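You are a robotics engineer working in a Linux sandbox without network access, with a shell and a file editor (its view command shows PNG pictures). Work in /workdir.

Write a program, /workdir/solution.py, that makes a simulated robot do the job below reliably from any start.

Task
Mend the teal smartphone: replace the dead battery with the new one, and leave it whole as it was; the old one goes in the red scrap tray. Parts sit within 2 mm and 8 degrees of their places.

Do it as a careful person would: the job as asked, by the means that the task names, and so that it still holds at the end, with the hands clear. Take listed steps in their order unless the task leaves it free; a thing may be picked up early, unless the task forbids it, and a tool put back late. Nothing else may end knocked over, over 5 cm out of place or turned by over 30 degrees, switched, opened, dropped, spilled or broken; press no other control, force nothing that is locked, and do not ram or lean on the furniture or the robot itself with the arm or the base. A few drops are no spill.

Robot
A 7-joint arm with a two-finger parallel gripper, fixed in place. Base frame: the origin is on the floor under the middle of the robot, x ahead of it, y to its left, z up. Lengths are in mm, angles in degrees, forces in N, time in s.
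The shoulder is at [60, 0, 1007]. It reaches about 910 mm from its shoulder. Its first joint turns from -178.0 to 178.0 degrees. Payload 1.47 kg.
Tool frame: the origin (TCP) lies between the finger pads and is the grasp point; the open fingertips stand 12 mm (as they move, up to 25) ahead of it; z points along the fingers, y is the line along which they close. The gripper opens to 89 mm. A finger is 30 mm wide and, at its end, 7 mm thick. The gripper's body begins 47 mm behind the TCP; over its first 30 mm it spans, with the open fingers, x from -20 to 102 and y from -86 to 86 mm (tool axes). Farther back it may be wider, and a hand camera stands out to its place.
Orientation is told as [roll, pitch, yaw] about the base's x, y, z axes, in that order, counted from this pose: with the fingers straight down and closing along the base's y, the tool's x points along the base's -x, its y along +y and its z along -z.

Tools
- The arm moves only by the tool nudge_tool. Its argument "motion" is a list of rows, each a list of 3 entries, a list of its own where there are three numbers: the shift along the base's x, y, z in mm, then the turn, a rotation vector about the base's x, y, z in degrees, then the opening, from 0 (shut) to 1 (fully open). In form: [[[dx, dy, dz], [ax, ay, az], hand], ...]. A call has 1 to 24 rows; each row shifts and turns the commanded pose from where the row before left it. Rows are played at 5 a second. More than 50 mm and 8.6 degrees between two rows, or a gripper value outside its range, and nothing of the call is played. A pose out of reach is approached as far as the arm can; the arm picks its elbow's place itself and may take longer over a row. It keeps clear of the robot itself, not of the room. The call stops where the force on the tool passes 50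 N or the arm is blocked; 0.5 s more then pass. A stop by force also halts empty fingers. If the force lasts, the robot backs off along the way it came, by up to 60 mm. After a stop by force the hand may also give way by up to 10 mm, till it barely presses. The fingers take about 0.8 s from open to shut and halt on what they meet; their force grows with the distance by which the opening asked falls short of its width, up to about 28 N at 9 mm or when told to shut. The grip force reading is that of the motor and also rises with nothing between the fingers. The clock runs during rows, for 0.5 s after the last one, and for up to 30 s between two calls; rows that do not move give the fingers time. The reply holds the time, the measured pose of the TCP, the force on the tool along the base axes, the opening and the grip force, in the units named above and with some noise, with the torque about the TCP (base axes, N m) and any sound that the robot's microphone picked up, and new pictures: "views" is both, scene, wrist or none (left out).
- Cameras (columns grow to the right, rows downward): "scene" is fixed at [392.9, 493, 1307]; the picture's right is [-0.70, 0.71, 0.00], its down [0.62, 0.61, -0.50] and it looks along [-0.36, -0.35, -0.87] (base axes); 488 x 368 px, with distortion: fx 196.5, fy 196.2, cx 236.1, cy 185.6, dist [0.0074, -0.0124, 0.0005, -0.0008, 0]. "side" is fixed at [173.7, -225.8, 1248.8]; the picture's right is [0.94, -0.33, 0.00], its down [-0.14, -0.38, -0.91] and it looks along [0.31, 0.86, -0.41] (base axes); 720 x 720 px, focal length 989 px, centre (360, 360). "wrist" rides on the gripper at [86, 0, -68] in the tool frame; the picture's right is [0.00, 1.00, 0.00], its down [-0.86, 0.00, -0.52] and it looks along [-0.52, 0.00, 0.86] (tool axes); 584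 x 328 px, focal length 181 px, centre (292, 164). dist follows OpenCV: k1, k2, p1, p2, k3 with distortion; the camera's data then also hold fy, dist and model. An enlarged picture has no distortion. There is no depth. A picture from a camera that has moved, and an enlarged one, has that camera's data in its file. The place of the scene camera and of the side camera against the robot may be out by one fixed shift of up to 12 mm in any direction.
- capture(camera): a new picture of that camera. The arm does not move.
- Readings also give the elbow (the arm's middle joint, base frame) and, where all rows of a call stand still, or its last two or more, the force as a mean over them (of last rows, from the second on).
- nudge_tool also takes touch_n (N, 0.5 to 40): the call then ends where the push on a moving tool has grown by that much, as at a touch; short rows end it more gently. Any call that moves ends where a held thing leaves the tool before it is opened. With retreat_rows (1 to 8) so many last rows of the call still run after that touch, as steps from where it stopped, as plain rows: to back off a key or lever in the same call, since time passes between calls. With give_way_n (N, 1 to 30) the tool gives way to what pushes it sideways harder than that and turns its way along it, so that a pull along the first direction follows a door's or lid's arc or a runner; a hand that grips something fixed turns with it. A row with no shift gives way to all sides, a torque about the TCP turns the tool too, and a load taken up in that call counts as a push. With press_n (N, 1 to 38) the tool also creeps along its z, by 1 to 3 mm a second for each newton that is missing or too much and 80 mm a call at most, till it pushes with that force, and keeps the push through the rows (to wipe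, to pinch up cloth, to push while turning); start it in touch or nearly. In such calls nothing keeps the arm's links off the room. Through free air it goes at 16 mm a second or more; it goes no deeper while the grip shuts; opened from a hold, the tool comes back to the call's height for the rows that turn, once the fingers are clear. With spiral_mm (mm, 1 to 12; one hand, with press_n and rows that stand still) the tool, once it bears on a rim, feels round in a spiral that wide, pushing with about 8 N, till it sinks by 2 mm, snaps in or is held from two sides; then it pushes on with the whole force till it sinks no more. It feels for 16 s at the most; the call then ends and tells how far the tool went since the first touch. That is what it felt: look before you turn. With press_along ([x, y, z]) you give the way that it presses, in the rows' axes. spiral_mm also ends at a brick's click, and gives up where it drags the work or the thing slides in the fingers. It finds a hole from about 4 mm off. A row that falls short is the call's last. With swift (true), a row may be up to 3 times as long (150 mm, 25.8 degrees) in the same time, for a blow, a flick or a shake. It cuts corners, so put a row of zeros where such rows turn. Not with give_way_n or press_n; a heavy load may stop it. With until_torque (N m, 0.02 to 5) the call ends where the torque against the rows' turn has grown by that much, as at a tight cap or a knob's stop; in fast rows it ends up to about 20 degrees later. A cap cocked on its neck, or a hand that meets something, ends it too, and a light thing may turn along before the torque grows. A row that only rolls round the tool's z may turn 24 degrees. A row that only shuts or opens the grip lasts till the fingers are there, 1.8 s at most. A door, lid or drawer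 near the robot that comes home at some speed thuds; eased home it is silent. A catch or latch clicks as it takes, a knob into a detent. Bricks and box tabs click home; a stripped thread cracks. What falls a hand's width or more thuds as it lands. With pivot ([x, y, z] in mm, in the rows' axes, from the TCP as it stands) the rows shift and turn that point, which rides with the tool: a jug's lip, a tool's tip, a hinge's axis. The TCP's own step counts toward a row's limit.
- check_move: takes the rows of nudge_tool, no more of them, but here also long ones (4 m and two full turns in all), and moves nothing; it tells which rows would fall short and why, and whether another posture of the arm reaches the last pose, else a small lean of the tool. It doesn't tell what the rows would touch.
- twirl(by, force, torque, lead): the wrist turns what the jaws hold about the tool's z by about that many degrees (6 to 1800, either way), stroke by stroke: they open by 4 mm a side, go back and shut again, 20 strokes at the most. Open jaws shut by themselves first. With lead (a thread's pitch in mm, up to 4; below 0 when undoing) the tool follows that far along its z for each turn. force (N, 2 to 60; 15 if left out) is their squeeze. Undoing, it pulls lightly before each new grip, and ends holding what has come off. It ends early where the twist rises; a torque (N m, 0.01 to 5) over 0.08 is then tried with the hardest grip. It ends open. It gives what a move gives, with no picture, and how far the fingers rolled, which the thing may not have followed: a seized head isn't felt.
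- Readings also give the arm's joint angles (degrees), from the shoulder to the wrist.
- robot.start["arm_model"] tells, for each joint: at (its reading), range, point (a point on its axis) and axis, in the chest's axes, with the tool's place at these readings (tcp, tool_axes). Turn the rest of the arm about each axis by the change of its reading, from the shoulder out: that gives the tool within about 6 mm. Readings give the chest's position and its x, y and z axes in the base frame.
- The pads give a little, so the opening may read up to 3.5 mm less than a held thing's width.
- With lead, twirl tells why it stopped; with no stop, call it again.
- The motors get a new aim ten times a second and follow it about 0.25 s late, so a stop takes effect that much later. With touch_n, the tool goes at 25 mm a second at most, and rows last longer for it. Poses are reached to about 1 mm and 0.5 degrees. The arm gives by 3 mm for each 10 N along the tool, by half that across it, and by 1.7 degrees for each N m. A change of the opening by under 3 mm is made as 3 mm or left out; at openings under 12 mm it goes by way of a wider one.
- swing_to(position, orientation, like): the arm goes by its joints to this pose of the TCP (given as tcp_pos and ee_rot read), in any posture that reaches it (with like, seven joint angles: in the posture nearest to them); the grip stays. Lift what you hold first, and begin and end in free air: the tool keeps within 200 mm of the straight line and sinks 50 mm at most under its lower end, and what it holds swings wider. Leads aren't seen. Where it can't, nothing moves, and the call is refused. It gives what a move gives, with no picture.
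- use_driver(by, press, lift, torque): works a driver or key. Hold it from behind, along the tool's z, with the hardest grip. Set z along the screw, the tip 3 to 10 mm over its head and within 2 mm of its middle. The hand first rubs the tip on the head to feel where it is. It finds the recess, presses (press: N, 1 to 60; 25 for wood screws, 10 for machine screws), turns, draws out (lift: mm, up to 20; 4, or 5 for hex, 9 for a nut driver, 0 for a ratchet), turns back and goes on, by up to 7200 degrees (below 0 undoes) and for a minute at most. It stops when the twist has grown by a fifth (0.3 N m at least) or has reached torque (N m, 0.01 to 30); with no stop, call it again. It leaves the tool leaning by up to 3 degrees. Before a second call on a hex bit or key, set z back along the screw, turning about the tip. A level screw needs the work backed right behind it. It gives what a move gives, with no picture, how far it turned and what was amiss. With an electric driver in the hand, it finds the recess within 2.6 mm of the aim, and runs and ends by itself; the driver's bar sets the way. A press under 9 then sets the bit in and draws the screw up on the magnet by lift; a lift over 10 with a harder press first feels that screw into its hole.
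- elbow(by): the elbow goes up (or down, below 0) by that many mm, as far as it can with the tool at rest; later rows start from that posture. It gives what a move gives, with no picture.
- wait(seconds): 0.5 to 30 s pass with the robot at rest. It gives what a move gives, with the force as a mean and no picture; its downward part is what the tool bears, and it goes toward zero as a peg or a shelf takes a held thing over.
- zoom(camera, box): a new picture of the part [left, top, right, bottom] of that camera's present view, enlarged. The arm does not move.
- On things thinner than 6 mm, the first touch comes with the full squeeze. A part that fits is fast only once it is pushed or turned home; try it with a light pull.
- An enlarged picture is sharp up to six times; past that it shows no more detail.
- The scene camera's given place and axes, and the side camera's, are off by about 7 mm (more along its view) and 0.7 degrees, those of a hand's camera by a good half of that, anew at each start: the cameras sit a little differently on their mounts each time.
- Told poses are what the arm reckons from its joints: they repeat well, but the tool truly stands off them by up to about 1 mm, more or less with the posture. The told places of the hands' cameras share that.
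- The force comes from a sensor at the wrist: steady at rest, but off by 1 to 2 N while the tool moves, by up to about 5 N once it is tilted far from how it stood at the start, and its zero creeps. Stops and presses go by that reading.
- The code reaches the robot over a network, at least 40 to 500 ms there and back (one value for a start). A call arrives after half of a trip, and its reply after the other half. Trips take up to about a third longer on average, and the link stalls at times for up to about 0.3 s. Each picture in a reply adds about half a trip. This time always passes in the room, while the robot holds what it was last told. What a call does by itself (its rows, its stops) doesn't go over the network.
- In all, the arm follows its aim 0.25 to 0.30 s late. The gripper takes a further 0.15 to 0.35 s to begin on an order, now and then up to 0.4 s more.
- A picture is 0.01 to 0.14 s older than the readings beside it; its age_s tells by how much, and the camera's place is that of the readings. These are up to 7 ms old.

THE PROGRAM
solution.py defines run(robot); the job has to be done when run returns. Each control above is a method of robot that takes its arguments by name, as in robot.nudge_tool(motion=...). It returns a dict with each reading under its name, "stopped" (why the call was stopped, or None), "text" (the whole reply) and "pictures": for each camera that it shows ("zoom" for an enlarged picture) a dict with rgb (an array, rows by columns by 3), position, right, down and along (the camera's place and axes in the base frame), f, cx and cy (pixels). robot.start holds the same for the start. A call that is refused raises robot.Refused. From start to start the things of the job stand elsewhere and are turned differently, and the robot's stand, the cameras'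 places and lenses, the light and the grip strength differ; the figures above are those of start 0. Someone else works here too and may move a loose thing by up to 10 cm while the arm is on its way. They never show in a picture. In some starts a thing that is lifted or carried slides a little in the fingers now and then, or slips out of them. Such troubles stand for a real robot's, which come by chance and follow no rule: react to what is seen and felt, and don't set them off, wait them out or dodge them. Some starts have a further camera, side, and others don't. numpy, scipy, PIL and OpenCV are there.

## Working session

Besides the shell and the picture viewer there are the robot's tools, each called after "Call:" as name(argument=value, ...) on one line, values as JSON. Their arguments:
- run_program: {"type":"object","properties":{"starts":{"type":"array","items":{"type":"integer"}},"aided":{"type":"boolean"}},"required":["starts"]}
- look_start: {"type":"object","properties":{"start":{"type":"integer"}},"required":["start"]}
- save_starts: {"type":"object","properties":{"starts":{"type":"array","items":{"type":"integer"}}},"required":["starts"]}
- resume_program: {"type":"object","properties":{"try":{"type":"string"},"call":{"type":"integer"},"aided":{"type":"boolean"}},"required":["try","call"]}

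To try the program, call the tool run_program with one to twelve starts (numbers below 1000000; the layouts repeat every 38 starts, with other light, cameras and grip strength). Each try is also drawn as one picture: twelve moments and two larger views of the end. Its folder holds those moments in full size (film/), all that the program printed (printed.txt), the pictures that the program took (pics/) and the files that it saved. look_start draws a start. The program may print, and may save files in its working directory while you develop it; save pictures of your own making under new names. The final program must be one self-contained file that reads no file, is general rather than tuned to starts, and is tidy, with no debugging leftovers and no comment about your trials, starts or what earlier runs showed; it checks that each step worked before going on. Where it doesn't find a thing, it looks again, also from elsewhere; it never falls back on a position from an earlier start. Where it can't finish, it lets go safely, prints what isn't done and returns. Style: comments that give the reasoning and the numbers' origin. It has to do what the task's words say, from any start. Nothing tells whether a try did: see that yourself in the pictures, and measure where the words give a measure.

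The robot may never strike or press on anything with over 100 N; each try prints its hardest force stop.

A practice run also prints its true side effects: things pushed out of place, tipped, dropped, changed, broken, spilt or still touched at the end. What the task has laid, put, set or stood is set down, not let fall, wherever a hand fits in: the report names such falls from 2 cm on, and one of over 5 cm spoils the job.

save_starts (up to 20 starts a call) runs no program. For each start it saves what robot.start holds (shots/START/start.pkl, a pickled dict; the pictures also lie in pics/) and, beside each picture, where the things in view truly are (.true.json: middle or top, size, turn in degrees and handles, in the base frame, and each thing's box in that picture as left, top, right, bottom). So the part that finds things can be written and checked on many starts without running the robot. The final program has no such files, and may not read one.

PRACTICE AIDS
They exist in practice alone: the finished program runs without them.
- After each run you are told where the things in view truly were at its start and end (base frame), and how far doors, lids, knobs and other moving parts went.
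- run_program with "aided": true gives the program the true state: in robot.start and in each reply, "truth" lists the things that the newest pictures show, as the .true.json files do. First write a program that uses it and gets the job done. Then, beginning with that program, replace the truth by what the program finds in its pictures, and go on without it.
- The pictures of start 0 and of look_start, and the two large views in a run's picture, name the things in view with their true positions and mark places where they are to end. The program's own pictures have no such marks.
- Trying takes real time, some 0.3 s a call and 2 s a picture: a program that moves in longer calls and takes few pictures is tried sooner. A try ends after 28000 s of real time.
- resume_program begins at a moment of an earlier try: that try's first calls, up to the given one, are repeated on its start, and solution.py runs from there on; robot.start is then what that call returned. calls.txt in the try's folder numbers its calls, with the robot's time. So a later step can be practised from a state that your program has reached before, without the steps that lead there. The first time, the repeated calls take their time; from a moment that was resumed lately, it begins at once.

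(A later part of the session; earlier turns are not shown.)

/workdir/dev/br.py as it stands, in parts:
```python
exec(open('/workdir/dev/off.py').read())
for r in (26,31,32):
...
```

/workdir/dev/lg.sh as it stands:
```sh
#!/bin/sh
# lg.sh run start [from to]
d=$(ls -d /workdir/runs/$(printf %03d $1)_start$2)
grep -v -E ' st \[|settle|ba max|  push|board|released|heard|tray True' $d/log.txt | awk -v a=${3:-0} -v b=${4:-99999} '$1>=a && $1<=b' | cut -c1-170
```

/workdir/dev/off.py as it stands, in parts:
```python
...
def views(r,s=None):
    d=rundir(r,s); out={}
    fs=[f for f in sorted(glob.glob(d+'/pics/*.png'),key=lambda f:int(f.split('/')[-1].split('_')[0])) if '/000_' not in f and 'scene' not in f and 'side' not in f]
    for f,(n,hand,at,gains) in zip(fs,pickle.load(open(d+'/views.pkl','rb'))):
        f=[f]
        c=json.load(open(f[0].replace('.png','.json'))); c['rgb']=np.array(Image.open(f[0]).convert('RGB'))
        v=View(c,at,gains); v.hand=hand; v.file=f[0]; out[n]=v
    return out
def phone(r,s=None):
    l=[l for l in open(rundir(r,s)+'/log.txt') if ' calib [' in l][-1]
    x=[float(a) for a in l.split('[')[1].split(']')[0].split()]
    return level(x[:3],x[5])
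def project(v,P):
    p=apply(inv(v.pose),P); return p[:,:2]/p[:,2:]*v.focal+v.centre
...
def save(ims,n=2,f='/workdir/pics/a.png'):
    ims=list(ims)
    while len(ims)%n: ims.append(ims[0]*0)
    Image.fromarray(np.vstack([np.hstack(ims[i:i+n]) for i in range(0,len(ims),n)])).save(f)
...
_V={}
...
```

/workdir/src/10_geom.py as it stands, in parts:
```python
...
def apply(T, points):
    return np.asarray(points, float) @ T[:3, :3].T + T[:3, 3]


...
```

Call:
run_program(starts=[14,1,5,17], aided=true)

```text
start 14: the program ran to its end; ended at 1240 s after 824 calls; force stops 0; side effects: none; picture: runs/033_start14/film.png
truly, at the start (base frame, mm): new battery middle [431.0, 366.0, 754.0], turned 66.0 degrees; smartphone cover middle [424.0, 509.0, 775.0], turned 45.0 degrees; red scrap tray top [272.0, 442.0, 744.0], turned 45.0 degrees; scrap tray middle [272.0, 442.0, 752.0], turned 45.0 degrees; battery rest middle [437.0, 363.0, 746.0], turned 66.0 degrees; smartphone leaflet middle [229.0, 671.0, 873.0], turned 49.0 degrees; door lever middle [-200.0, 467.0, 1021.0], turned to -0.0 degrees (shut 0.0, open 40.0)
truly, at the end (base frame, mm): new battery middle [428.0, 506.0, 773.0], turned 45.0 degrees; smartphone cover middle [424.0, 509.0, 775.0], turned 45.0 degrees; dead battery middle [277.0, 448.0, 746.0], turned -45.0 degrees; red scrap tray top [272.0, 442.0, 744.0], turned 45.0 degrees; battery rest middle [437.0, 363.0, 746.0], turned 66.0 degrees; scrap tray middle [272.0, 442.0, 752.0], turned 45.0 degrees; smartphone leaflet middle [229.0, 671.0, 873.0], turned 49.0 degrees; polishing cloth middle [652.0, 760.0, 758.0], its own corners [[708.0, 748.0, 741.0], [695.0, 827.0, 751.0], [525.0, 755.0, 741.0],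 [667.0, 699.0, 741.0]], 24% lying open
truly, parts that move: door lever turns from 0 (shut) to 40 (open) degrees: -0 at the start, -0 to -0 on the way, -0 at the end
[drop cover out 96] | [drop coil pl out 37] | [drop dead ba out 50] | the fingers did not close on it | the tray is not under the hand | [drop new bat in 21] | [drop connect in 53] | [drop coil pl in 23] cpu 157

start 1: the program ran to its end; ended at 763 s after 457 calls; force stops 0; side effects: none; picture: runs/033_start1/film.png
truly, at the start (base frame, mm): new battery middle [348.0, 428.0, 754.0], turned 60.0 degrees; smartphone cover middle [353.0, 580.0, 775.0], turned 45.0 degrees; red scrap tray top [228.0, 550.0, 744.0], turned -42.0 degrees; door lever middle [-271.0, 538.0, 1021.0], turned to -0.0 degrees (shut 0.0, open 40.0); scrap tray middle [228.0, 550.0, 752.0], turned -42.0 degrees
truly, at the end (base frame, mm): 
truly, parts that move: door lever turns from 0 (shut) to 40 (open) degrees: -0 at the start, -0 to -0 on the way, -0 at the end
[drop cover out 112] | [drop coil pl out 56] | [drop connect out 76] | the fingers did not close on it | the fingers do not get down beside it | something is in the fingers' way | the fingers did not close on it | the fingers do not get down beside it | Not done: take out the connector bracket; put the dead battery in the scrap tray; fit the new battery; refit the connector bracket; refit the coil plate; refit the cover cpu 81

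start 5: the program ran to its end; ended at 1483 s after 883 calls; force stops 0; side effects: none; picture: runs/033_start5/film.png
truly, at the start (base frame, mm): new battery middle [317.0, 319.0, 754.0], turned 59.0 degrees; smartphone cover middle [353.0, 509.0, 775.0], turned 45.0 degrees; red scrap tray top [201.0, 442.0, 744.0], turned 45.0 degrees; scrap tray middle [201.0, 442.0, 752.0], turned 45.0 degrees; battery rest middle [323.0, 316.0, 746.0], turned 59.0 degrees; smartphone leaflet middle [198.0, 722.0, 873.0], turned 49.0 degrees
truly, at the end (base frame, mm): new battery middle [357.0, 505.0, 773.0], turned 45.0 degrees; smartphone cover middle [353.0, 509.0, 775.0], turned 45.0 degrees; dead battery middle [202.0, 444.0, 746.0], turned -45.0 degrees; red scrap tray top [201.0, 442.0, 744.0], turned 45.0 degrees; scrap tray middle [201.0, 442.0, 752.0], turned 45.0 degrees; battery rest middle [323.0, 316.0, 746.0], turned 59.0 degrees; smartphone leaflet middle [198.0, 722.0, 873.0], turned 49.0 degrees; polishing cloth middle [582.0, 760.0, 758.0], its own corners [[637.0, 748.0, 741.0], [625.0, 827.0, 751.0], [454.0, 755.0, 741.0], [596.0, 699.0, 741.0]], 24% lying open
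truly, parts that move: door lever turns from 0 (shut) to 40 (open) degrees: -0 at the start, -0 to -0 on the way, -0 at the end
[drop cover out 114] | [drop coil pl out 73] | [drop connect out 74] | [drop dead ba out 73] | [drop new bat in 35] | the fingers did not close on it | [drop connect in 47] | the fingers did not close on it | the fingers do not get down beside it | something is in the fingers' way cpu 270

start 17: the program ran to its end; ended at 1566 s after 916 calls; force stops 0; side effects: swap scrap was pushed out of place; picture: runs/033_start17/film.png
truly, at the start (base frame, mm): new battery middle [303.0, 425.0, 754.0], turned 32.0 degrees; smartphone cover middle [283.0, 580.0, 775.0], turned 45.0 degrees; red scrap tray top [131.0, 513.0, 744.0], turned 45.0 degrees; door lever middle [-342.0, 538.0, 1021.0], turned to -0.0 degrees (shut 0.0, open 40.0); scrap tray middle [131.0, 513.0, 752.0], turned 45.0 degrees; smartphone leaflet middle [88.0, 710.0, 873.0], turned 45.0 degrees
truly, at the end (base frame, mm): new battery middle [287.0, 576.0, 773.0], turned 45.0 degrees; smartphone cover middle [283.0, 580.0, 775.0], turned 45.0 degrees; dead battery middle [61.0, 469.0, 746.0], turned -1.0 degrees; red scrap tray top [33.0, 463.0, 744.0], turned -179.0 degrees; battery rest middle [307.0, 420.0, 746.0], turned 32.0 degrees; smartphone leaflet middle [76.0, 727.0, 873.0], turned 39.0 degrees; scrap tray middle [33.0, 463.0, 752.0], turned -179.0 degrees; polishing cloth middle [511.0, 831.0, 758.0], its own corners [[567.0, 819.0, 741.0], [554.0, 898.0, 751.0], [384.0, 826.0, 741.0], [526.0, 770.0, 741.0]], 24% lying open
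truly, parts that move: door lever turns from 0 (shut) to 40 (open) degrees: -0 at the start, -0 to -0 on the way, -0 at the end
[drop cover out 54] | [drop coil pl in 5] | [drop dead ba out 43] | it is not in the tray | [drop new bat in 46] | [drop connect in 67] | [drop coil pl in 38] cpu 308
```

```bash
cd /workdir && dev/lg.sh 33 17 | grep -v -E "none at" | cut -c1-140 | sed -n '5,200p'
```

```text
    31 #23  calib [282.62 579.82 778.94   0.     0.    45.22] cam [-0.82 -2.27 -0.17 -0.   -0.1  -0.27] (1.0, 1.0, 45, 0.9)
    31 #23  >> Done: calibrate the hand camera
    41 #33  measure cover [ 0.  -0.2 -0.1  0.  -0.   0. ] q0.90 n 2 T[0, 0, -4] y0 t0
    52 #40  picked cover [ 0.28 -0.15  0.23 -0.08 -0.    0.14] 58.8
    52 #40  spot for cover [112. -96. -31.   0.   0.   0.]
    54 #42  DROP cover out [ -0. -54.  13.   0.  -0.   0.]
    59 #45  STOP stopped in row 3: the held thing left the tool; the commanded pose is now the measured one
    59 #45  >> Setback (take off the cover): it slipped out of the fingers
    94 #63  sight cover [  -2.  -102.7  -14.3   17.8   35.8  -52.6] q0.96 m0.87  n 492 T[-4, -100, -18] y-55 t38
   106 #68  measure cover [  -2.2 -102.8  -14.3   17.8   35.9  -52.8] q0.84 n 2 T[-4, -100, -18] y-55 t38
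   106 #69  HOLD cover turn 0 [-38.  15.] cost 4.8 slope 41
   122 #78  picked cover [-0.06  0.27 -2.81  0.06 -0.37 -0.16] 58.8
   122 #78  spot for cover [-188.  -92.  -31.    0.    0.  -15.]
   149 #94  sight cover [-187.7  -92.1  -30.8    0.    -0.1  -14.4] q0.90 m0.90  n 293 T[-187, -92, -35] y-14 t0
   157 #96  measure cover [-187.7  -91.8  -31.    -0.     0.   -14.4] q0.90 n 2 T[-187, -92, -35] y-14 t0
   157 #96  >> Done: take off the cover
   165 #104 measure coil plate [  1.2 -18.   -1.9  -0.    0.    3. ] q0.63 n 2 T[1, -16, -4] y1 t4
   173 #108 sight coil plate [  1.2 -17.3  -1.1  -0.2   3.4   0.3] q0.79 m0.73  n 214 T[1, -16, -4] y1 t4
   180 #110 measure coil plate [  1.2 -17.4  -1.1  -0.2   3.5   0.5] q0.84 n 2 T[1, -16, -4] y1 t4
   191 #119 picked coil plate [ 0.02 -0.24  0.46  0.22 -0.04 -0.04] 48.1
   191 #119 spot for coil plate [108. -60. -33.   0.   0.   0.]
   192 #120 DROP coil plate in [  1. -18.   8.  -0.   3.   1.]
   196 #122 >> Setback (take out the coil plate): it slipped out of the fingers
   213 #134 sight coil plate [  1.2 -18.2  -0.7  -0.    3.   -0.1] q0.79 m0.73  n 206 T[1, -18, -4] y0 t4
   220 #136 measure coil plate [  1.3 -18.   -0.7   0.    3.   -0.1] q0.81 n 2 T[1, -18, -4] y0 t4
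   236 #150 picked coil plate [ 0.15  0.46 -0.17  0.13 -0.07 -0.07] 48.1
   236 #150 spot for coil plate [108. -60. -33.   0.   0.   0.]
   240 #154 grip coil plate [ 0.   -0.49 -0.41  0.35  0.13  0.17] [0.9] 48.1
   260 #166 sight coil plate [108.2 -59.9 -33.6   0.   -0.1  -0.3] q0.93 m0.93  n 264 T[108, -59, -36] y0 t0
   268 #168 measure coil plate [108.2 -59.5 -33.1   0.1  -0.   -0.3] q1.00 n 2 T[108, -59, -36] y0 t0
   268 #168 >> Done: take out the coil plate
   276 #176 measure connector bracket [ 0.3 27.  -1.8  0.  -0.  -0.1] q0.92 n 2 T[1, 27, -4] y0 t0
   285 #182 picked connector bracket [ 0.37  0.14 -0.27  0.   -0.   -0.3 ] 35.9
   285 #182 spot for connector bracket [ 76.   28.  -34.5  -0.   -0.  -90. ]
   292 #186 grip connector bracket [ 0.11 -0.03 -0.18 -0.2  -0.03 -0.51] (0.74, 0.74, 31, 0.0) 35.9
   307 #196 measure connector bracket [ 76.1  28.4 -34.5   0.   -0.  -90. ] q1.00 n 2 T[75, 29, -37] y-90 t0
   307 #196 >> Done: take out the connector bracket
   319 #206 measure dead battery [  0.1 -12.6  -3.6  -0.1   0.   -0.1] q0.82 n 2 T[0, -6, -6] y0 t0
   332 #216 picked dead battery [-0.18 -0.01  0.03 -0.16 -0.29  0.1 ] 42.0
   334 #218 DROP dead battery out [-39.   4.   9.  -0.  -0. -22.]
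   338 #220 >> Setback (put the dead battery in the scrap tray): it slipped out of the fingers
   370 #234 sight dead battery [-72.7  -0.1 -30.1   2.3  -7.5 -37.5] q0.85 m0.78  n 472 T[-68, 5, -31] y-38 t8
   380 #236 measure dead battery [-72.7  -0.1 -30.2   2.3  -7.5 -37.5] q0.76 n 2 T[-68, 5, -31] y-38 t8
   380 #237 HOLD dead battery turn 90 [13.  0.] cost 4.2 slope 8
   401 #252 picked dead battery [ 0.09 -0.57 -0.35 -0.22  0.1   0.09] 70.8
   427 #269 measure dead battery [-159.7   64.4  -30.4    0.     0.   179.3] q0.00 n 2 T[-162, 78, 37] y89 t1
   469 #279 sight dead battery [-239.6   74.7  -30.7   -0.     0.   -46.7] q0.82 m0.75  n 503 T[-235, 79, -33] y-46 t0
   481 #281 measure dead battery [-239.4   74.5  -30.7   -0.     0.   -46.6] q0.74 n 2 T[-235, 79, -33] y-46 t0
   481 #281 >> Setback (put the dead battery in the scrap tray): it is not in the tray
   491 #290 measure dead battery [-239.4   74.4  -30.7    0.     0.   -46.6] q0.76 n 2 T[-235, 79, -33] y-46 t0
   491 #290 >> Done: put the dead battery in the scrap tray
   520 #309 sight new battery [ -96.9 -130.   -22.7   -0.1    0.   -13.3] q0.99 m0.99  n 385 T[-96, -124, -25] y-13 t0
   530 #311 measure new battery [ -96.8 -129.9  -22.7   -0.1    0.   -13.1] q0.97 n 2 T[-96, -124, -25] y-13 t0
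   545 #323 picked new battery [-0.44 -0.76 -0.02 -0.07 -0.1  -0.04] 42.0
   548 #325 DROP new battery in [-28. -48.  10.   0.  -0.  -4.]
   552 #327 >> Setback (fit the new battery): it slipped out of the fingers
   579 #341 sight new battery [-58.6 -45.2 -28.7  -0.2 -14.   -4.5] q0.67 m0.41 DOWN n 501 T[-57, -39, -31] y176 t166
   601 #346 sight new battery [-58.7 -45.5 -29.   -0.3 -14.   -4.5] q0.81 m0.55 DOWN n 356 T[-57, -39, -31] y176 t166
   627 #352 sight new battery [-58.7 -45.3 -29.   -0.4 -14.   -4.5] q0.78 m0.51 DOWN n 507 T[-57, -39, -31] y176 t166
   659 #363 measure new battery [-58.5 -45.3 -29.   -0.2 -14.   -4.5] q0.60 n 2 T[-57, -39, -31] y176 t166
   659 #363 FACE DOWN new battery
   659 #364 HOLD new battery turn 0 [-35.  60.] cost -4.0 slope 61
   678 #378 picked new battery [-0.04 -0.21 -0.27 -0.03  0.05 -0.33] 38.4
   678 #378 spot for new battery [-116.    16.   -34.4    0.     0.     0. ]
   679 #379 STOP stopped in row 1: the held thing left the tool; the commanded pose is now the measured one
   679 #379 >> Setback (fit the new battery): it slipped out of the fingers
   702 #393 sight new battery [-58.4 -45.7 -29.2  -0.5 -14.5  -3.6] q0.79 m0.53 DOWN n 361 T[-57, -39, -31] y177 t165
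   724 #398 sight new battery [-58.3 -45.8 -28.9  -0.2 -14.5  -3.6] q0.76 m0.50 DOWN n 367 T[-57, -39, -31] y177 t165
   747 #402 sight new battery [-57.9 -45.6 -28.3   0.1 -14.2  -3.8] q0.61 m0.35 DOWN n 356 T[-57, -39, -31] y177 t165
   787 #415 sight new battery [-57.2 -46.2 -33.3   0.   -0.   -2.6] q0.57 m0.37 DOWN n 363 T[-57, -39, -31] y177 t165
   797 #417 measure new battery [-58.1 -45.4 -29.1  -0.5 -14.5  -3.4] q0.68 n 2 T[-57, -39, -31] y177 t165
   797 #417 FACE DOWN new battery
   797 #418 HOLD new battery turn 0 [-35.  60.] cost -4.0 slope 61
   815 #431 picked new battery [ 0.52 -0.42 -0.24 -0.03 -0.07 -0.01] 42.0
   815 #431 spot for new battery [-120.    16.   -34.4    0.     0.     0. ]
   856 #447 sight new battery [-120.9   20.2  -34.6   -0.1   -0.     0.5] q0.94 m0.94  n 359 T[-121, 27, -37] y1 t0
   866 #449 measure new battery [-120.6   20.3  -34.5    0.1   -0.     0.6] q0.97 n 2 T[-121, 27, -37] y1 t0
   886 #466 picked new battery [ 0.19  0.46 -0.14  0.07  0.27  0.01] 42.0
   890 #471 grip new battery [ 0.07  0.11 -0.32 -0.02  0.23  0.35] [0.91] 42.0
   914 #490 measure new battery [ -0.3 -12.7  -3.6  -0.    0.   -0.1] q0.90 n 2 T[0, -6, -6] y0 t0
   923 #497 touch 0.39 F [-0.22 -0.27  0.6 ]
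   923 #497 >> Done: fit the new battery
   938 #508 measure connector bracket [ 75.9  28.3 -34.5   0.   -0.  -90.2] q1.00 n 2 T[75, 29, -37] y-90 t0
   951 #517 picked connector bracket [-0.27  0.51 -0.67  0.11 -0.18 -0.06] 35.9
   953 #519 DROP connector bracket in [ 67.  27.  10.   0.  -0. -90.]
   957 #521 >> Setback (refit the connector bracket): it slipped out of the fingers
   981 #536 sight connector bracket [ 65.6  27.6 -33.4   0.   -0.   94. ] q1.00 m1.00  n 108 T[66, 28, -37] y-86 t0
   988 #539 measure connector bracket [ 65.5  27.  -34.5   0.   -0.  -86.1] q1.00 n 2 T[66, 28, -37] y-86 t0
  1001 #549 picked connector bracket [ 0.25 -0.   -0.08  0.01 -0.    0.03] 35.9
  1001 #549 spot for connector bracket [-84.   28.  -34.5  -0.   -0.  -90. ]
  1005 #552 grip connector bracket [ 0.22 -0.07 -0.08  0.01  0.    0.  ] (0.66, 0.66, 31, 0.03) 35.9
  1038 #571 sight connector bracket [-84.4  28.4 -33.6  -0.   -0.   89.6] q1.00 m1.00  n 109 T[-84, 28, -37] y-90 t0
  1049 #575 measure connector bracket [-84.2  28.  -34.5   0.   -0.  -90.4] q1.00 n 2 T[-84, 28, -37] y-90 t0
  1060 #581 touch -0.41 F [-0.28 -0.51  0.56]
  1076 #590 sight connector bracket [-83.9  28.4 -33.    0.    0.   89.6] q1.00 m1.00  n 108 T[-84, 28, -37] y-90 t0
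  1086 #594 measure connector bracket [-83.8  28.1 -34.5   0.   -0.  -90.4] q1.00 n 2 T[-84, 28, -37] y-90 t0
  1100 #605 picked connector bracket [ 0.32 -0.29 -0.18  0.   -0.17 -0.07] 35.9
  1102 #607 STOP stopped in row 5: the held thing left the tool; the commanded pose is now the measured one
  1102 #607 >> Setback (refit the connector bracket): it slipped out of the fingers
  1137 #627 sight connector bracket [ -2.5  67.6 -13.1  -1.7   6.4   1.4] q0.58 m0.48  n 138 T[-38, 28, -29] y-92 t0
  1158 #637 sight connector bracket [-38.7  27.7 -25.7  -0.    0.   87.6] q1.00 m1.00  n 110 T[-38, 28, -29] y-92 t0
  1171 #642 measure connector bracket [-38.2  27.2 -25.7  -0.   -0.  -92.6] q0.71 n 2 T[-38, 28, -29] y-92 t0
  1171 #643 HOLD connector bracket turn 0 [-14.   0.] cost 4.5 slope 0
  1184 #651 picked connector bracket [ 0.51  0.43  0.51  0.   -0.14 -0.01] 35.9
  1184 #651 spot for connector bracket [-84.   28.  -34.5  -0.   -0.  -90. ]
  1210 #667 sight connector bracket [-84.1  28.9 -33.6   0.   -0.   89.9] q1.00 m1.00  n 108 T[-84, 29, -37] y-90 t0
  1220 #671 measure connector bracket [-83.7  28.5 -34.5   0.   -0.  -90. ] q1.00 n 2 T[-84, 29, -37] y-90 t0
  1232 #677 touch -0.61 F [-0.32 -0.07  0.22]
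  1248 #686 sight connector bracket [-84.   28.9 -33.6  -0.   -0.   90.1] q1.00 m1.00  n 108 T[-84, 29, -37] y-90 t0
  1258 #690 measure connector bracket [-83.7  28.5 -34.5   0.   -0.  -90.1] q1.00 n 2 T[-84, 29, -37] y-90 t0
  1270 #698 picked connector bracket [ 0.2   0.33  0.32  0.01 -0.17 -0.1 ] 35.9
  1276 #703 grip connector bracket [ 0.11  0.27  0.23  0.02 -0.18 -0.19] [0.87] 35.9
  1305 #728 measure connector bracket [ 0.3 26.9 -1.8 -0.  -0.   0.1] q0.92 n 2 T[1, 27, -4] y0 t0
  1315 #735 touch -0.22 F [ 0.04 -0.03  0.55]
  1315 #735 >> Done: refit the connector bracket
  1326 #745 measure coil plate [108.2 -59.6 -33.2   0.1  -0.   -0.3] q1.00 n 2 T[108, -59, -36] y0 t0
  1340 #756 picked coil plate [-0.14  0.3  -0.02  0.24 -0.04  0.09] 48.1
  1344 #758 DROP coil plate in [ 34. -28.  11.   0.   0.   0.]
  1348 #760 >> Setback (refit the coil plate): it slipped out of the fingers
  1369 #773 sight coil plate [  47.8  -25.6  -19.   -65.1   -0.2 -166.8] q0.79 m0.73  n 194 T[46, -25, -21] y1 t42
  1378 #775 measure coil plate [ 48.  -25.7 -19.1  -0.1  42.6   0.8] q0.80 n 2 T[46, -25, -21] y1 t42
  1378 #776 HOLD coil plate turn 270 [-6. 45.] cost 4.8 slope 2
  1398 #790 picked coil plate [-0.18 -0.22 -0.28  0.12  0.03  0.24] 50.0
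  1398 #790 spot for coil plate [108. -84. -33.   0.   0.   0.]
  1428 #806 sight coil plate [108.2 -83.9 -33.5   0.   -0.1  -0.1] q0.96 m0.96  n 272 T[108, -83, -36] y0 t0
  1436 #808 measure coil plate [108.2 -83.5 -33.1   0.1  -0.    0. ] q0.99 n 2 T[108, -83, -36] y0 t0
  1447 #815 picked coil plate [-0.34 -0.3  -0.23 -0.11  0.09  0.12] 48.1
  1451 #820 grip coil plate [ 0.   -1.01 -0.74 -0.12  0.01  0.07] [0.83] 48.1
  1478 #844 measure coil plate [  0.3 -11.3  -1.9   0.   -0.   -0.1] q0.85 n 2 T[0, -11, -5] y0 t0
  1487 #851 touch -0.54 F [ 0.35 -0.04  0.71]
  1487 #851 >> Done: refit the coil plate
  1504 #867 measure cover [-187.9  -91.7  -31.    -0.1    0.   -14.4] q0.95 n 2 T[-187, -92, -35] y-14 t0
  1516 #875 picked cover [ 0.14  0.47  0.09  0.03  0.09 -0.06] 59.2
  1523 #881 grip cover [ 0.05 -0.17  0.06 -0.03  0.03  0.03] [0.96] 59.2
  1555 #909 measure cover [-0.1 -0.2 -0.1  0.  -0.   0. ] q0.90 n 2 T[0, 0, -4] y0 t0
  1564 #915 touch -0.1 F [-0.41 -0.22  0.46]
  1564 #915 >> Done: refit the cover
  1566 #916 >> Done: stand clear
```

```bash
cd /workdir && dev/lg.sh 33 1 250 | cut -c1-150
```

```text
   253 #170 picked connector bracket [-0.15 -0.55  0.04 -0.21 -0.09 -0.29] 36.0
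   253 #170 spot for connector bracket [ 76.   28.  -34.5   0.    0.  -90. ]
   260 #173 DROP connector bracket out [ 76.  27.   9.   0.   0. -90.]
   263 #175 >> Setback (take out the connector bracket): it slipped out of the fingers
   288 #190 sight connector bracket [ 75.6  26.6 -32.3  -0.    0.   90.1] q1.00 m1.00  n 108 T[75, 26, -37] y-90 t0
   295 #193 measure connector bracket [ 76.4  26.6 -32.4  -0.   -0.  -89.8] q1.00 n 2 T[75, 26, -37] y-90 t0
   306 #202 picked connector bracket [ 0.06 -0.01  0.06 -0.2  -0.12  0.03] 34.8
   306 #202 spot for connector bracket [-96.  -32.  -34.5   0.    0.   -0. ]
   311 #204 STOP stopped in row 9: the held thing left the tool; the commanded pose is now the measured one
   311 #204 >> Setback (take out the connector bracket): it slipped out of the fingers
   334 #220 sight connector bracket [-68.  -19.8 -33.7  -4.8  -4.5  90. ] q0.89 m0.80  n 108 T[-68, -20, -37] y-90 t180
   347 #225 measure connector bracket [-67.1 -19.7 -33.6   4.5  -4.8 -89.6] q0.84 n 2 T[-68, -20, -37] y-90 t180
   347 #226 HOLD connector bracket turn 90 [0. 0.] cost 4.0 slope 6
   365 #236 STOP stopped in row 2: the held thing left the tool; the commanded pose is now the measured one
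   366 #237 >> Setback (take out the connector bracket): the fingers did not close on it
   387 #251 sight connector bracket [-60.9 -20.3 -32.4   1.3   3.2  88.8] q0.86 m0.80  n 109 T[-62, -21, -37] y-91 t180
   394 #254 measure connector bracket [-60.3 -20.1 -32.5  -3.2   1.3 -90.8] q0.66 n 2 T[-62, -21, -37] y-91 t180
   394 #255 HOLD connector bracket turn 90 [-21.  45.] cost 5.2 slope 44
   410 #264 >> Setback (take out the connector bracket): the fingers do not get down beside it
   435 #281 sight connector bracket [-60.8 -20.2 -32.1   2.1   2.3  88.8] q0.83 m0.77  n 107 T[-62, -21, -37] y-91 t180
   442 #284 measure connector bracket [-59.9 -20.2 -32.1  -2.3   2.1 -90.9] q0.74 n 2 T[-62, -21, -37] y-91 t180
   442 #285 HOLD connector bracket turn 90 [ 14. -45.] cost 5.0 slope 45
   455 #290 >> Setback (take out the connector bracket): something is in the fingers' way
   470 #301 sight connector bracket none at [-60. -20. -32.] n 0 T[-62, -21, -37] y-91 t180
   486 #309 sight connector bracket [  0.7 -66.2   6.1  16.1   2.3  -0.3] q0.60 m0.50  n 104 T[-62, -21, -37] y-91 t180
   508 #319 sight connector bracket [-0.8 73.   8.5 17.6  0.9 -0.4] q0.51 m0.40  n 104 T[-62, -21, -37] y-91 t180
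   524 #327 sight connector bracket none at [-256.   77.   -2.] n 36 T[-62, -21, -37] y-91 t180
   535 #332 sight connector bracket none at [-264.    1.  -34.] n 36 T[-62, -21, -37] y-91 t180
   556 #344 sight connector bracket [-275.4    9.7    2.5   -0.    -0.    90.1] q0.22 m0.22  n 155 T[-62, -21, -37] y-91 t180
   589 #360 sight connector bracket [-273.6  -64.     0.9   -0.    -0.    90.1] q0.29 m0.29  n 161 T[-62, -21, -37] y-91 t180
   601 #364 measure connector bracket [   0.8  -68.     5.6   -3.5   25.2 -178. ] q0.37 n 2 T[-62, -21, -37] y-91 t180
   612 #373 >> Setback (take out the connector bracket): the fingers did not close on it
   644 #391 sight connector bracket [  0.5 -66.8   6.2  17.9   1.4  -0.3] q0.57 m0.51  n 104 T[-62, -21, -37] y-91 t180
   652 #395 sight connector bracket none at [-266.  110.  -34.] n 36 T[-62, -21, -37] y-91 t180
   657 #398 sight connector bracket none at [-244.   97.  -18.] n 36 T[-62, -21, -37] y-91 t180
   667 #402 sight connector bracket none at [204.  31.  -2.] n 36 T[-62, -21, -37] y-91 t180
   687 #412 sight connector bracket [-61.2 -20.3 -32.4  -0.    0.   89.2] q1.00 m0.95  n 108 T[-62, -21, -37] y-91 t180
   701 #418 measure connector bracket [-60.4 -20.1 -32.4  -0.   -0.  -90.9] q0.68 n 2 T[-62, -21, -37] y-91 t180
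   701 #419 HOLD connector bracket turn 90 [-14. -30.] cost 5.0 slope 30
   714 #425 >> Setback (take out the connector bracket): the fingers do not get down beside it
   736 #440 sight connector bracket [-60.9 -20.3 -32.4   0.2   3.1  88.9] q0.88 m0.82  n 104 T[-62, -21, -37] y-91 t180
   743 #443 measure connector bracket [-60.3 -20.1 -32.4  -3.1   0.2 -90.7] q0.68 n 2 T[-62, -21, -37] y-91 t180
   743 #444 HOLD connector bracket turn 90 [ 0. 30.] cost 4.5 slope 28
   762 #456 >> Setback (take out the connector bracket): the fingers do not get down beside it
   762 #456 >> Not done: take out the connector bracket; put the dead battery in the scrap tray; fit the new battery; refit the connector bracket; ref
   763 #457 >> Done: stand clear
```

```bash
cd /workdir && cat > dev/crop.py <<'E'
exec(open('/workdir/dev/off.py').read())
# crop.py half r,s,n,u,v,z ...
half=float(sys.argv[1]); ims=[]
for a in sys.argv[2:]:
    r,s,n,u,v,z=map(float,a.split(',')); r,s,n=int(r),int(s),int(n)
    V=views(r,s) if (r,s) not in _V else _V[r,s]; _V[r,s]=V; k=max(k for k in V if k<=n); w=V[k]
    P=apply(phone(r,s),[(u,v,z)]); q=project(w,P)[0]; sc=w.focal/np.linalg.norm(P[0]-w.eye)
    f=200/(half*sc); M=np.array([[f,0,200-f*q[0]],[0,f,200-f*q[1]]])
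    im=cv2.warpAffine(np.clip(w.rgb,0,255).astype(np.uint8),M,(400,400),flags=cv2.INTER_CUBIC); cv2.putText(im,f'{r}/{s}/{k}',(4,14),0,.5,(255,255,0)); ims.append(im)
save(ims,3)
E
python3 dev/crop.py 32 33,1,188,76,27,-34.5 33,1,190,76,27,-34.5 33,1,218,-68,-20,-34.5 33,1,220,-68,-20,-34.5 33,1,225,-68,-20,-34.5 33,1,249,-62,-20,-34.5 33,1,251,-62,-20,-34.5 33,1,301,-62,-20,-34.5 33,1,412,-62,-20,-34.5
```

```text
(no output)
```

View /workdir/pics/a.png

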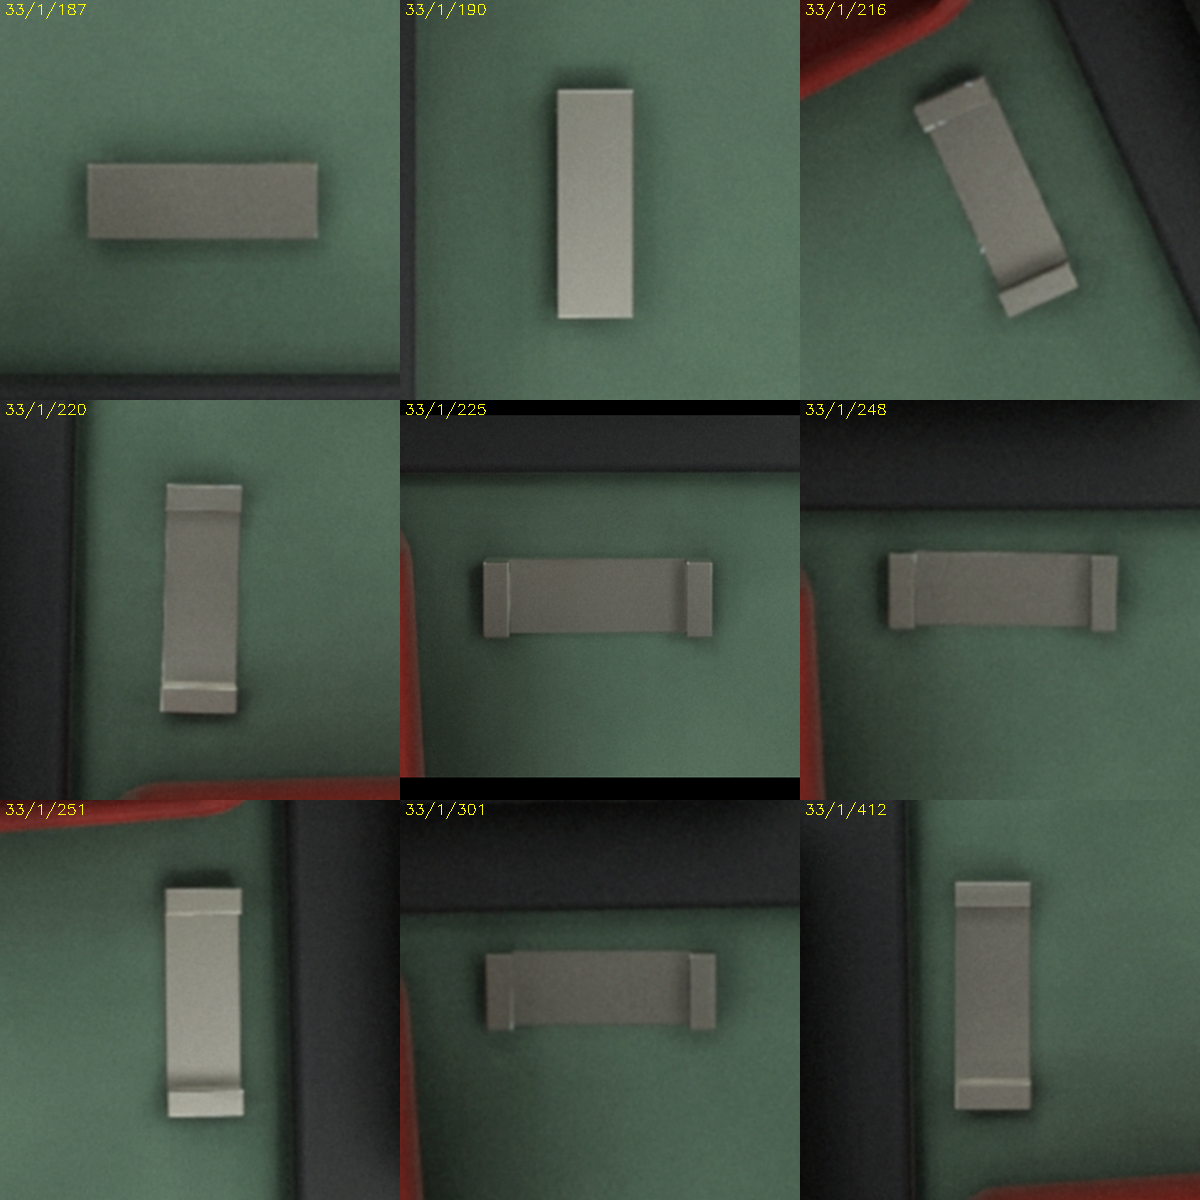

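```bash
cd /workdir && dev/lg.sh 33 14 | grep -v -E "none at|grip|spot for|touch" | cut -c1-135 | sed -n '8,200p'
```

```text
    53 #42  DROP cover out [ -0. -96.  13.  -0.  -0.   0.]
    56 #44  >> Setback (take off the cover): it slipped out of the fingers
    74 #57  sight cover [ -4.1 -97.9 -12.   17.6  -1.8  -0.3] q0.94 m0.88  n 271 T[-4, -97, -16] y-1 t18
    81 #59  measure cover [ -4.2 -98.  -12.1  17.8  -1.7  -0.5] q1.00 n 2 T[-4, -97, -16] y-1 t18
    98 #74  picked cover [-0.14  0.16  0.19 -0.09  0.09 -0.11] 59.1
   120 #88  sight cover [-203.7  -91.4  -30.7    0.    -0.1    0.2] q0.90 m0.90  n 289 T[-204, -92, -35] y0 t0
   127 #90  measure cover [-204.   -91.4  -31.    -0.    -0.     0.1] q0.90 n 2 T[-204, -92, -35] y0 t0
   127 #90  >> Done: take off the cover
   136 #99  measure coil plate [  0.4 -12.8  -2.    0.1  -0.    0.5] q0.76 n 2 T[0, -13, -5] y0 t0
   153 #114 picked coil plate [ 0.32 -0.41  0.28  0.21  0.06  0.06] 48.1
   156 #117 DROP coil plate out [ 18. -45.  12.   0.  -0.   4.]
   160 #119 >> Setback (take out the coil plate): it slipped out of the fingers
   180 #133 sight coil plate [ 41.4 -38.7 -17.4  -0.3  50.7   1.1] q0.77 m0.71  n 266 T[39, -39, -19] y1 t51
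   187 #135 measure coil plate [ 41.5 -38.8 -17.5  -0.2  50.7   1.2] q0.85 n 2 T[39, -39, -19] y1 t51
   187 #136 HOLD coil plate turn 270 [-6. 45.] cost 4.8 slope 6
   201 #144 picked coil plate [-0.38  0.37 -0.08  0.02  0.01  0.03] 50.0
   231 #160 sight coil plate [  84.  -120.5  -33.2    0.2    0.1 -165.5] q0.89 m0.89  n 253 T[83, -121, -36] y14 t0
   238 #162 measure coil plate [  83.9 -120.4  -33.     0.1    0.    14.6] q0.96 n 2 T[83, -121, -36] y14 t0
   238 #162 >> Done: take out the coil plate
   246 #170 measure connector bracket [-0.2 26.7 -1.8  0.   0.   0.2] q0.92 n 2 T[-1, 26, -4] y0 t0
   265 #188 picked connector bracket [ 0.11 -0.54  0.13 -0.1  -0.08  0.07] 35.9
   286 #202 measure connector bracket [ 76.2  28.2 -34.5   0.   -0.  -89.6] q1.00 n 2 T[76, 28, -37] y-90 t0
   286 #202 >> Done: take out the connector bracket
   298 #212 measure dead battery [ -0.1 -12.7  -3.6  -0.1   0.   -0.1] q0.81 n 2 T[0, -6, -6] y0 t0
   307 #218 picked dead battery [ 0.36  0.08 -0.14 -0.15 -0.08  0.05] 42.1
   309 #220 DROP dead battery out [-46.   8.   9.   0.  -0. -25.]
   313 #222 >> Setback (put the dead battery in the scrap tray): it slipped out of the fingers
   333 #234 sight dead battery [-68.1  14.7 -29.2   0.6 -11.1   0.5] q0.82 m0.75  n 341 T[-68, 20, -32] y1 t11
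   341 #236 measure dead battery [-68.2  14.6 -29.2   0.6 -11.1   0.8] q0.90 n 2 T[-68, 20, -32] y1 t11
   341 #237 HOLD dead battery turn 270 [-0.  0.] cost 4.0 slope 11
   354 #244 STOP stopped in row 1: the held thing left the tool; the commanded pose is now the measured one
   356 #245 >> Setback (put the dead battery in the scrap tray): the fingers did not close on it
   381 #259 sight dead battery [-67.7  23.7 -30.2   0.3 -11.5  -0.2] q0.92 m0.86  n 342 T[-67, 30, -32] y0 t12
   393 #261 measure dead battery [-67.6  23.7 -30.2   0.3 -11.5  -0.2] q0.92 n 2 T[-67, 30, -32] y0 t12
   393 #262 HOLD dead battery turn 270 [18. 15.] cost 4.5 slope 26
   411 #274 picked dead battery [-0.07  0.27 -0.4   0.04  0.01 -0.09] 70.7
   422 #285 >> Setback (put the dead battery in the scrap tray): the tray is not under the hand
   453 #298 sight dead battery [ -11.3 -147.7  -34.4   -0.     0.1  -90.1] q0.92 m0.92  n 360 T[-5, -148, -37] y-90 t0
   464 #300 measure dead battery [ -11.3 -147.7  -34.4    0.    -0.   -90. ] q0.96 n 2 T[-5, -148, -37] y-90 t0
   476 #309 measure dead battery [ -11.3 -147.7  -34.5    0.1   -0.   -90. ] q0.92 n 2 T[-5, -148, -37] y-90 t0
   490 #321 picked dead battery [-0.38 -0.04 -0.14 -0.25  0.32 -0.18] 42.1
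   508 #335 measure dead battery [-154.5   59.4  -30.4   -0.    -0.   -89.8] q0.95 n 2 T[-148, 60, -33] y-90 t0
   508 #335 >> Done: put the dead battery in the scrap tray
   531 #348 sight new battery [ -94.  -112.6  -22.4    0.    -0.1   21.2] q0.96 m0.96  n 394 T[-96, -107, -25] y21 t0
   541 #350 measure new battery [ -93.9 -112.5  -22.4   -0.    -0.    21.2] q0.97 n 2 T[-96, -107, -25] y21 t0
   555 #361 picked new battery [ 0.34  0.41 -0.3  -0.01 -0.24  0.09] 42.1
   558 #363 DROP new battery in [-14. -28.  10.  -0.  -0.   3.]
   561 #365 >> Setback (fit the new battery): it slipped out of the fingers
   582 #377 sight new battery [-13.1 -26.4  -0.8  -5.9   0.    1.1] q0.96 m0.90  n 356 T[-13, -20, -3] y1 t6
   592 #379 measure new battery [-13.1 -26.7  -0.8  -5.9   0.    1.1] q0.96 n 2 T[-13, -20, -3] y1 t6
   606 #393 picked new battery [ 0.06  0.65  0.4  -0.07 -0.12  0.16] 42.1
   634 #421 measure new battery [ -0.2 -12.5  -3.6  -0.    0.    0. ] q0.96 n 2 T[0, -6, -6] y0 t0
   643 #428 >> Done: fit the new battery
   656 #438 measure connector bracket [ 76.2  28.2 -34.5   0.   -0.  -89.6] q1.00 n 2 T[76, 28, -37] y-90 t0
   673 #454 picked connector bracket [-0.39  0.21 -0.37  0.01 -0.17  0.13] 35.9
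   675 #456 DROP connector bracket in [ 53.  28.   9.   0.  -0. -90.]
   679 #458 >> Setback (refit the connector bracket): it slipped out of the fingers
   708 #476 sight connector bracket [ 81.5  32.6 -33.7  -0.   -0.   22.6] q0.87 m0.83  n 144 T[81, 33, -37] y-157 t180
   722 #482 measure connector bracket [  81.5   32.1  -34.5    0.    -0.  -157. ] q0.89 n 2 T[81, 33, -37] y-157 t180
   733 #491 picked connector bracket [-0.29  0.12 -0.08  0.01  0.   -0.12] 35.9
   772 #512 sight connector bracket [-96.1 -27.6 -33.2   0.   -0.   15.3] q0.87 m0.87  n 107 T[-97, -28, -37] y-165 t180
   782 #516 measure connector bracket [ -95.8  -28.4  -34.5    0.    -0.  -164.8] q0.89 n 2 T[-97, -28, -37] y-165 t180
   795 #522 FACE DOWN connector bracket
   810 #531 sight connector bracket [-96.  -27.4 -33.9   0.    0.   14.8] q0.86 m0.86  n 107 T[-96, -27, -37] y-165 t180
   819 #535 measure connector bracket [ -95.7  -28.2  -34.5    0.    -0.  -164.8] q0.87 n 2 T[-96, -27, -37] y-165 t180
   819 #536 HOLD connector bracket turn 90 [-28.  60.] cost -4.0 slope 60
   838 #545 picked connector bracket [ 0.41 -0.19 -0.4   0.01  0.1   0.08] 11.9
   876 #562 sight connector bracket [-100.7  -30.7  -33.4    0.     0.    29.7] q1.00 m1.00  n 108 T[-101, -31, -37] y-150 t0
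   887 #568 measure connector bracket [-100.3  -30.7  -34.5    0.     0.  -150.2] q1.00 n 2 T[-101, -31, -37] y-150 t0
   914 #582 sight connector bracket [-100.8  -30.5  -33.6    0.     0.    29.7] q1.00 m1.00  n 110 T[-101, -31, -37] y-150 t0
   924 #586 measure connector bracket [-100.5  -30.6  -34.5   -0.     0.  -150.3] q0.95 n 2 T[-101, -31, -37] y-150 t0
   938 #598 picked connector bracket [ 0.09  0.4  -0.38  0.1   0.    0.07] 35.9
   980 #634 measure connector bracket [-0.2 26.5 -1.8 -0.   0.   0.3] q0.89 n 2 T[-1, 26, -4] y0 t0
   990 #641 >> Done: refit the connector bracket
  1000 #651 measure coil plate [  84.  -120.2  -33.1    0.1    0.    14.5] q0.99 n 2 T[83, -121, -36] y14 t0
  1011 #659 picked coil plate [-0.42 -0.24 -0.3  -0.06 -0.08  0.03] 48.1
  1014 #661 DROP coil plate in [ 14. -33.  10.   0.  -0.   2.]
  1017 #663 >> Setback (refit the coil plate): it slipped out of the fingers
  1046 #678 sight coil plate [ 48.4 -31.3 -18.4  -2.7  42.7   7.7] q0.79 m0.73  n 277 T[46, -32, -21] y8 t42
  1051 #680 measure coil plate [ 48.2 -31.  -18.3  -2.7  42.7   7.6] q0.78 n 2 T[46, -32, -21] y8 t42
  1051 #681 HOLD coil plate turn 270 [-6. 45.] cost 4.8 slope 2
  1067 #691 picked coil plate [-0.53  0.57 -0.71  0.2   0.28 -0.17] 50.0
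  1101 #709 sight coil plate [  84.5 -119.5  -33.3    0.1   -0.2   15.2] q0.91 m0.91  n 255 T[84, -120, -36] y15 t0
  1109 #711 measure coil plate [  84.6 -119.4  -33.     0.     0.    15.3] q0.99 n 2 T[84, -120, -36] y15 t0
  1129 #730 picked coil plate [-0.19 -0.53  0.14 -0.16  0.41 -0.33] 48.1
  1158 #756 measure coil plate [ -0.2 -12.   -1.9   0.    0.    0.1] q0.75 n 2 T[0, -12, -5] y0 t0
  1167 #763 >> Done: refit the coil plate
  1178 #773 measure cover [-203.7  -91.9  -31.    -0.1   -0.     0.1] q0.90 n 2 T[-204, -92, -35] y0 t0
  1189 #781 picked cover [ 0.22 -0.19 -0.2  -0.07 -0.12 -0.09] 58.9
  1230 #817 measure cover [-0.  -0.1  0.   0.1  0.   0.1] q0.96 n 2 T[-1, -1, -4] y0 t0
  1238 #823 >> Done: refit the cover
  1240 #824 >> Done: stand clear
```

```bash
cd /workdir && dev/lg.sh 33 5 500 1400| grep -v -E "none at|grip|spot for|touch" | cut -c1-135
```

```text
   628 #318 sight dead battery [-65.1  16.4 -29.2   1.5  -9.7 -23.3] q0.77 m0.71  n 456 T[-63, 23, -31] y-24 t10
   638 #320 measure dead battery [-65.1  16.4 -29.2   1.5  -9.7 -23.2] q0.58 n 2 T[-63, 23, -31] y-24 t10
   638 #321 HOLD dead battery turn 90 [-4. 30.] cost 4.8 slope 21
   654 #330 picked dead battery [-0.46 -0.89 -0.54  0.14 -0.04  0.11] 70.8
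   679 #346 measure dead battery [-159.6   60.6  -30.4    0.     0.   -90.2] q0.81 n 2 T[-153, 61, -33] y-90 t0
   679 #346 >> Done: put the dead battery in the scrap tray
   703 #359 sight new battery [-158.6 -115.3  -22.7   -0.1   -0.1   13.6] q0.99 m0.99  n 384 T[-160, -109, -25] y14 t0
   713 #361 measure new battery [-158.4 -115.   -22.6   -0.1   -0.1   13.8] q0.97 n 2 T[-160, -109, -25] y14 t0
   728 #373 picked new battery [ 0.3   0.11 -0.61 -0.03  0.02  0.08] 42.0
   732 #375 DROP new battery in [-29. -31.   8.  -0.   0.   3.]
   735 #377 >> Setback (fit the new battery): it slipped out of the fingers
   764 #391 sight new battery [-58.2 -26.4 -29.4  -0.9 -14.8   2.3] q0.88 m0.82  n 495 T[-58, -19, -31] y2 t15
   774 #393 measure new battery [-57.9 -26.3 -29.4  -0.8 -14.8   2.2] q0.94 n 2 T[-58, -19, -31] y2 t15
   774 #394 HOLD new battery turn 270 [-10. -15.] cost 4.2 slope 1
   795 #408 >> Setback (fit the new battery): the fingers did not close on it
   817 #420 sight new battery [-58.6 -19.4 -29.1  -0.2 -15.4  -0.2] q0.87 m0.81  n 347 T[-58, -13, -31] y0 t15
   828 #422 measure new battery [-58.5 -19.2 -29.1  -0.1 -15.4  -0.2] q0.87 n 2 T[-58, -13, -31] y0 t15
   828 #423 HOLD new battery turn 270 [10. 15.] cost 4.2 slope 30
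   847 #436 picked new battery [-0.63 -0.1   0.04 -0.07  0.08 -0.19] 70.8
   880 #452 sight new battery [ -59.5 -131.7  -34.7   -0.1   -0.    29.9] q0.93 m0.93  n 364 T[-63, -126, -37] y30 t0
   891 #454 measure new battery [ -59.7 -131.5  -34.4    0.     0.    30.1] q0.97 n 2 T[-63, -126, -37] y30 t0
   908 #468 picked new battery [-0.3   0.39 -0.08  0.21  0.1  -0.33] 42.0
   936 #494 measure new battery [  0.3 -12.3  -3.6  -0.1  -0.    0.1] q0.92 n 2 T[0, -5, -6] y0 t0
   946 #501 >> Done: fit the new battery
   960 #511 measure connector bracket [ 112.4   24.1  -34.5    0.    -0.  -104.9] q1.00 n 2 T[112, 25, -37] y-105 t0
   976 #525 picked connector bracket [ 0.23 -0.16 -0.08  0.12  0.26 -0.06] 36.0
   979 #527 DROP connector bracket in [ 47.  26.   9.   0.   0. -96.]
   982 #529 >> Setback (refit the connector bracket): it slipped out of the fingers
  1007 #544 sight connector bracket [ 46.3  26.4 -25.9  -0.    0.   72.6] q1.00 m0.99  n 108 T[46, 27, -29] y-107 t0
  1014 #547 measure connector bracket [  46.1   26.2  -25.9   -0.    -0.  -107.5] q1.00 n 2 T[46, 27, -29] y-107 t0
  1014 #548 HOLD connector bracket turn 0 [14.  0.] cost 4.5 slope 0
  1031 #560 STOP stopped in row 2: the held thing left the tool; the commanded pose is now the measured one
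  1033 #561 >> Setback (refit the connector bracket): the fingers did not close on it
  1058 #577 sight connector bracket [ 46.   25.5 -25.8  -0.    0.   73.9] q1.00 m1.00  n 108 T[46, 25, -29] y-106 t0
  1066 #580 measure connector bracket [  45.9   24.8  -25.8   -0.    -0.  -106.1] q1.00 n 2 T[46, 25, -29] y-106 t0
  1080 #592 >> Setback (refit the connector bracket): the fingers do not get down beside it
  1107 #609 sight connector bracket [ 46.   25.2 -25.9  -0.    0.   73.8] q1.00 m1.00  n 108 T[46, 25, -29] y-106 t0
  1114 #612 measure connector bracket [  46.2   24.6  -25.9   -0.    -0.  -106.1] q1.00 n 2 T[46, 25, -29] y-106 t0
  1114 #613 HOLD connector bracket turn 90 [21. 15.] cost 4.8 slope 15
  1127 #618 >> Setback (refit the connector bracket): something is in the fingers' way
  1152 #635 sight connector bracket [ 46.2  25.4 -25.7   0.    0.   73.8] q1.00 m1.00  n 108 T[46, 25, -29] y-106 t0
  1160 #638 measure connector bracket [  46.    24.5  -25.8   -0.     0.  -106.2] q1.00 n 2 T[46, 25, -29] y-106 t0
  1160 #639 HOLD connector bracket turn 0 [ 8. 15.] cost 4.2 slope 15
  1178 #653 picked connector bracket [-0.27  0.14 -0.01 -0.01  0.09 -0.09] 36.0
  1205 #671 sight connector bracket [ 91.8  24.4 -33.5  -0.    0.   74.9] q1.00 m1.00  n 108 T[91, 25, -37] y-105 t0
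  1212 #674 measure connector bracket [  91.7   24.   -34.5    0.    -0.  -104.9] q1.00 n 2 T[91, 25, -37] y-105 t0
  1239 #689 sight connector bracket [ 92.1  24.5 -33.5  -0.   -0.   75. ] q1.00 m1.00  n 108 T[91, 25, -37] y-105 t0
  1246 #692 measure connector bracket [  91.9   24.2  -34.5    0.    -0.  -105.1] q1.00 n 2 T[91, 25, -37] y-105 t0
  1263 #706 picked connector bracket [-0.43 -0.62  0.31  0.21 -0.    0.22] 36.0
  1300 #737 measure connector bracket [ 0.4 26.7 -1.8  0.  -0.   0.1] q0.92 n 2 T[0, 27, -4] y0 t0
  1311 #744 >> Done: refit the connector bracket
  1322 #755 measure coil plate [-96.7 -37.8 -33.1   0.1  -0.   14. ] q0.15 n 2 T[-108, -41, -36] y15 t0
  1330 #759 sight coil plate [-107.4  -41.   -33.4    0.1   -0.2   15.3] q0.88 m0.87  n 267 T[-108, -41, -36] y15 t0
  1338 #761 measure coil plate [-107.6  -40.9  -33.    -0.    -0.    15.4] q0.70 n 2 T[-108, -41, -36] y15 t0
  1356 #776 picked coil plate [-0.62  0.42  0.13 -0.11  0.1  -0.11] 48.4
  1390 #806 measure coil plate [ -0.8 -12.4  -2.    0.1   0.   -0.4] q0.76 n 2 T[-1, -12, -5] y0 t0
  1400 #813 >> Done: refit the coil plate
```

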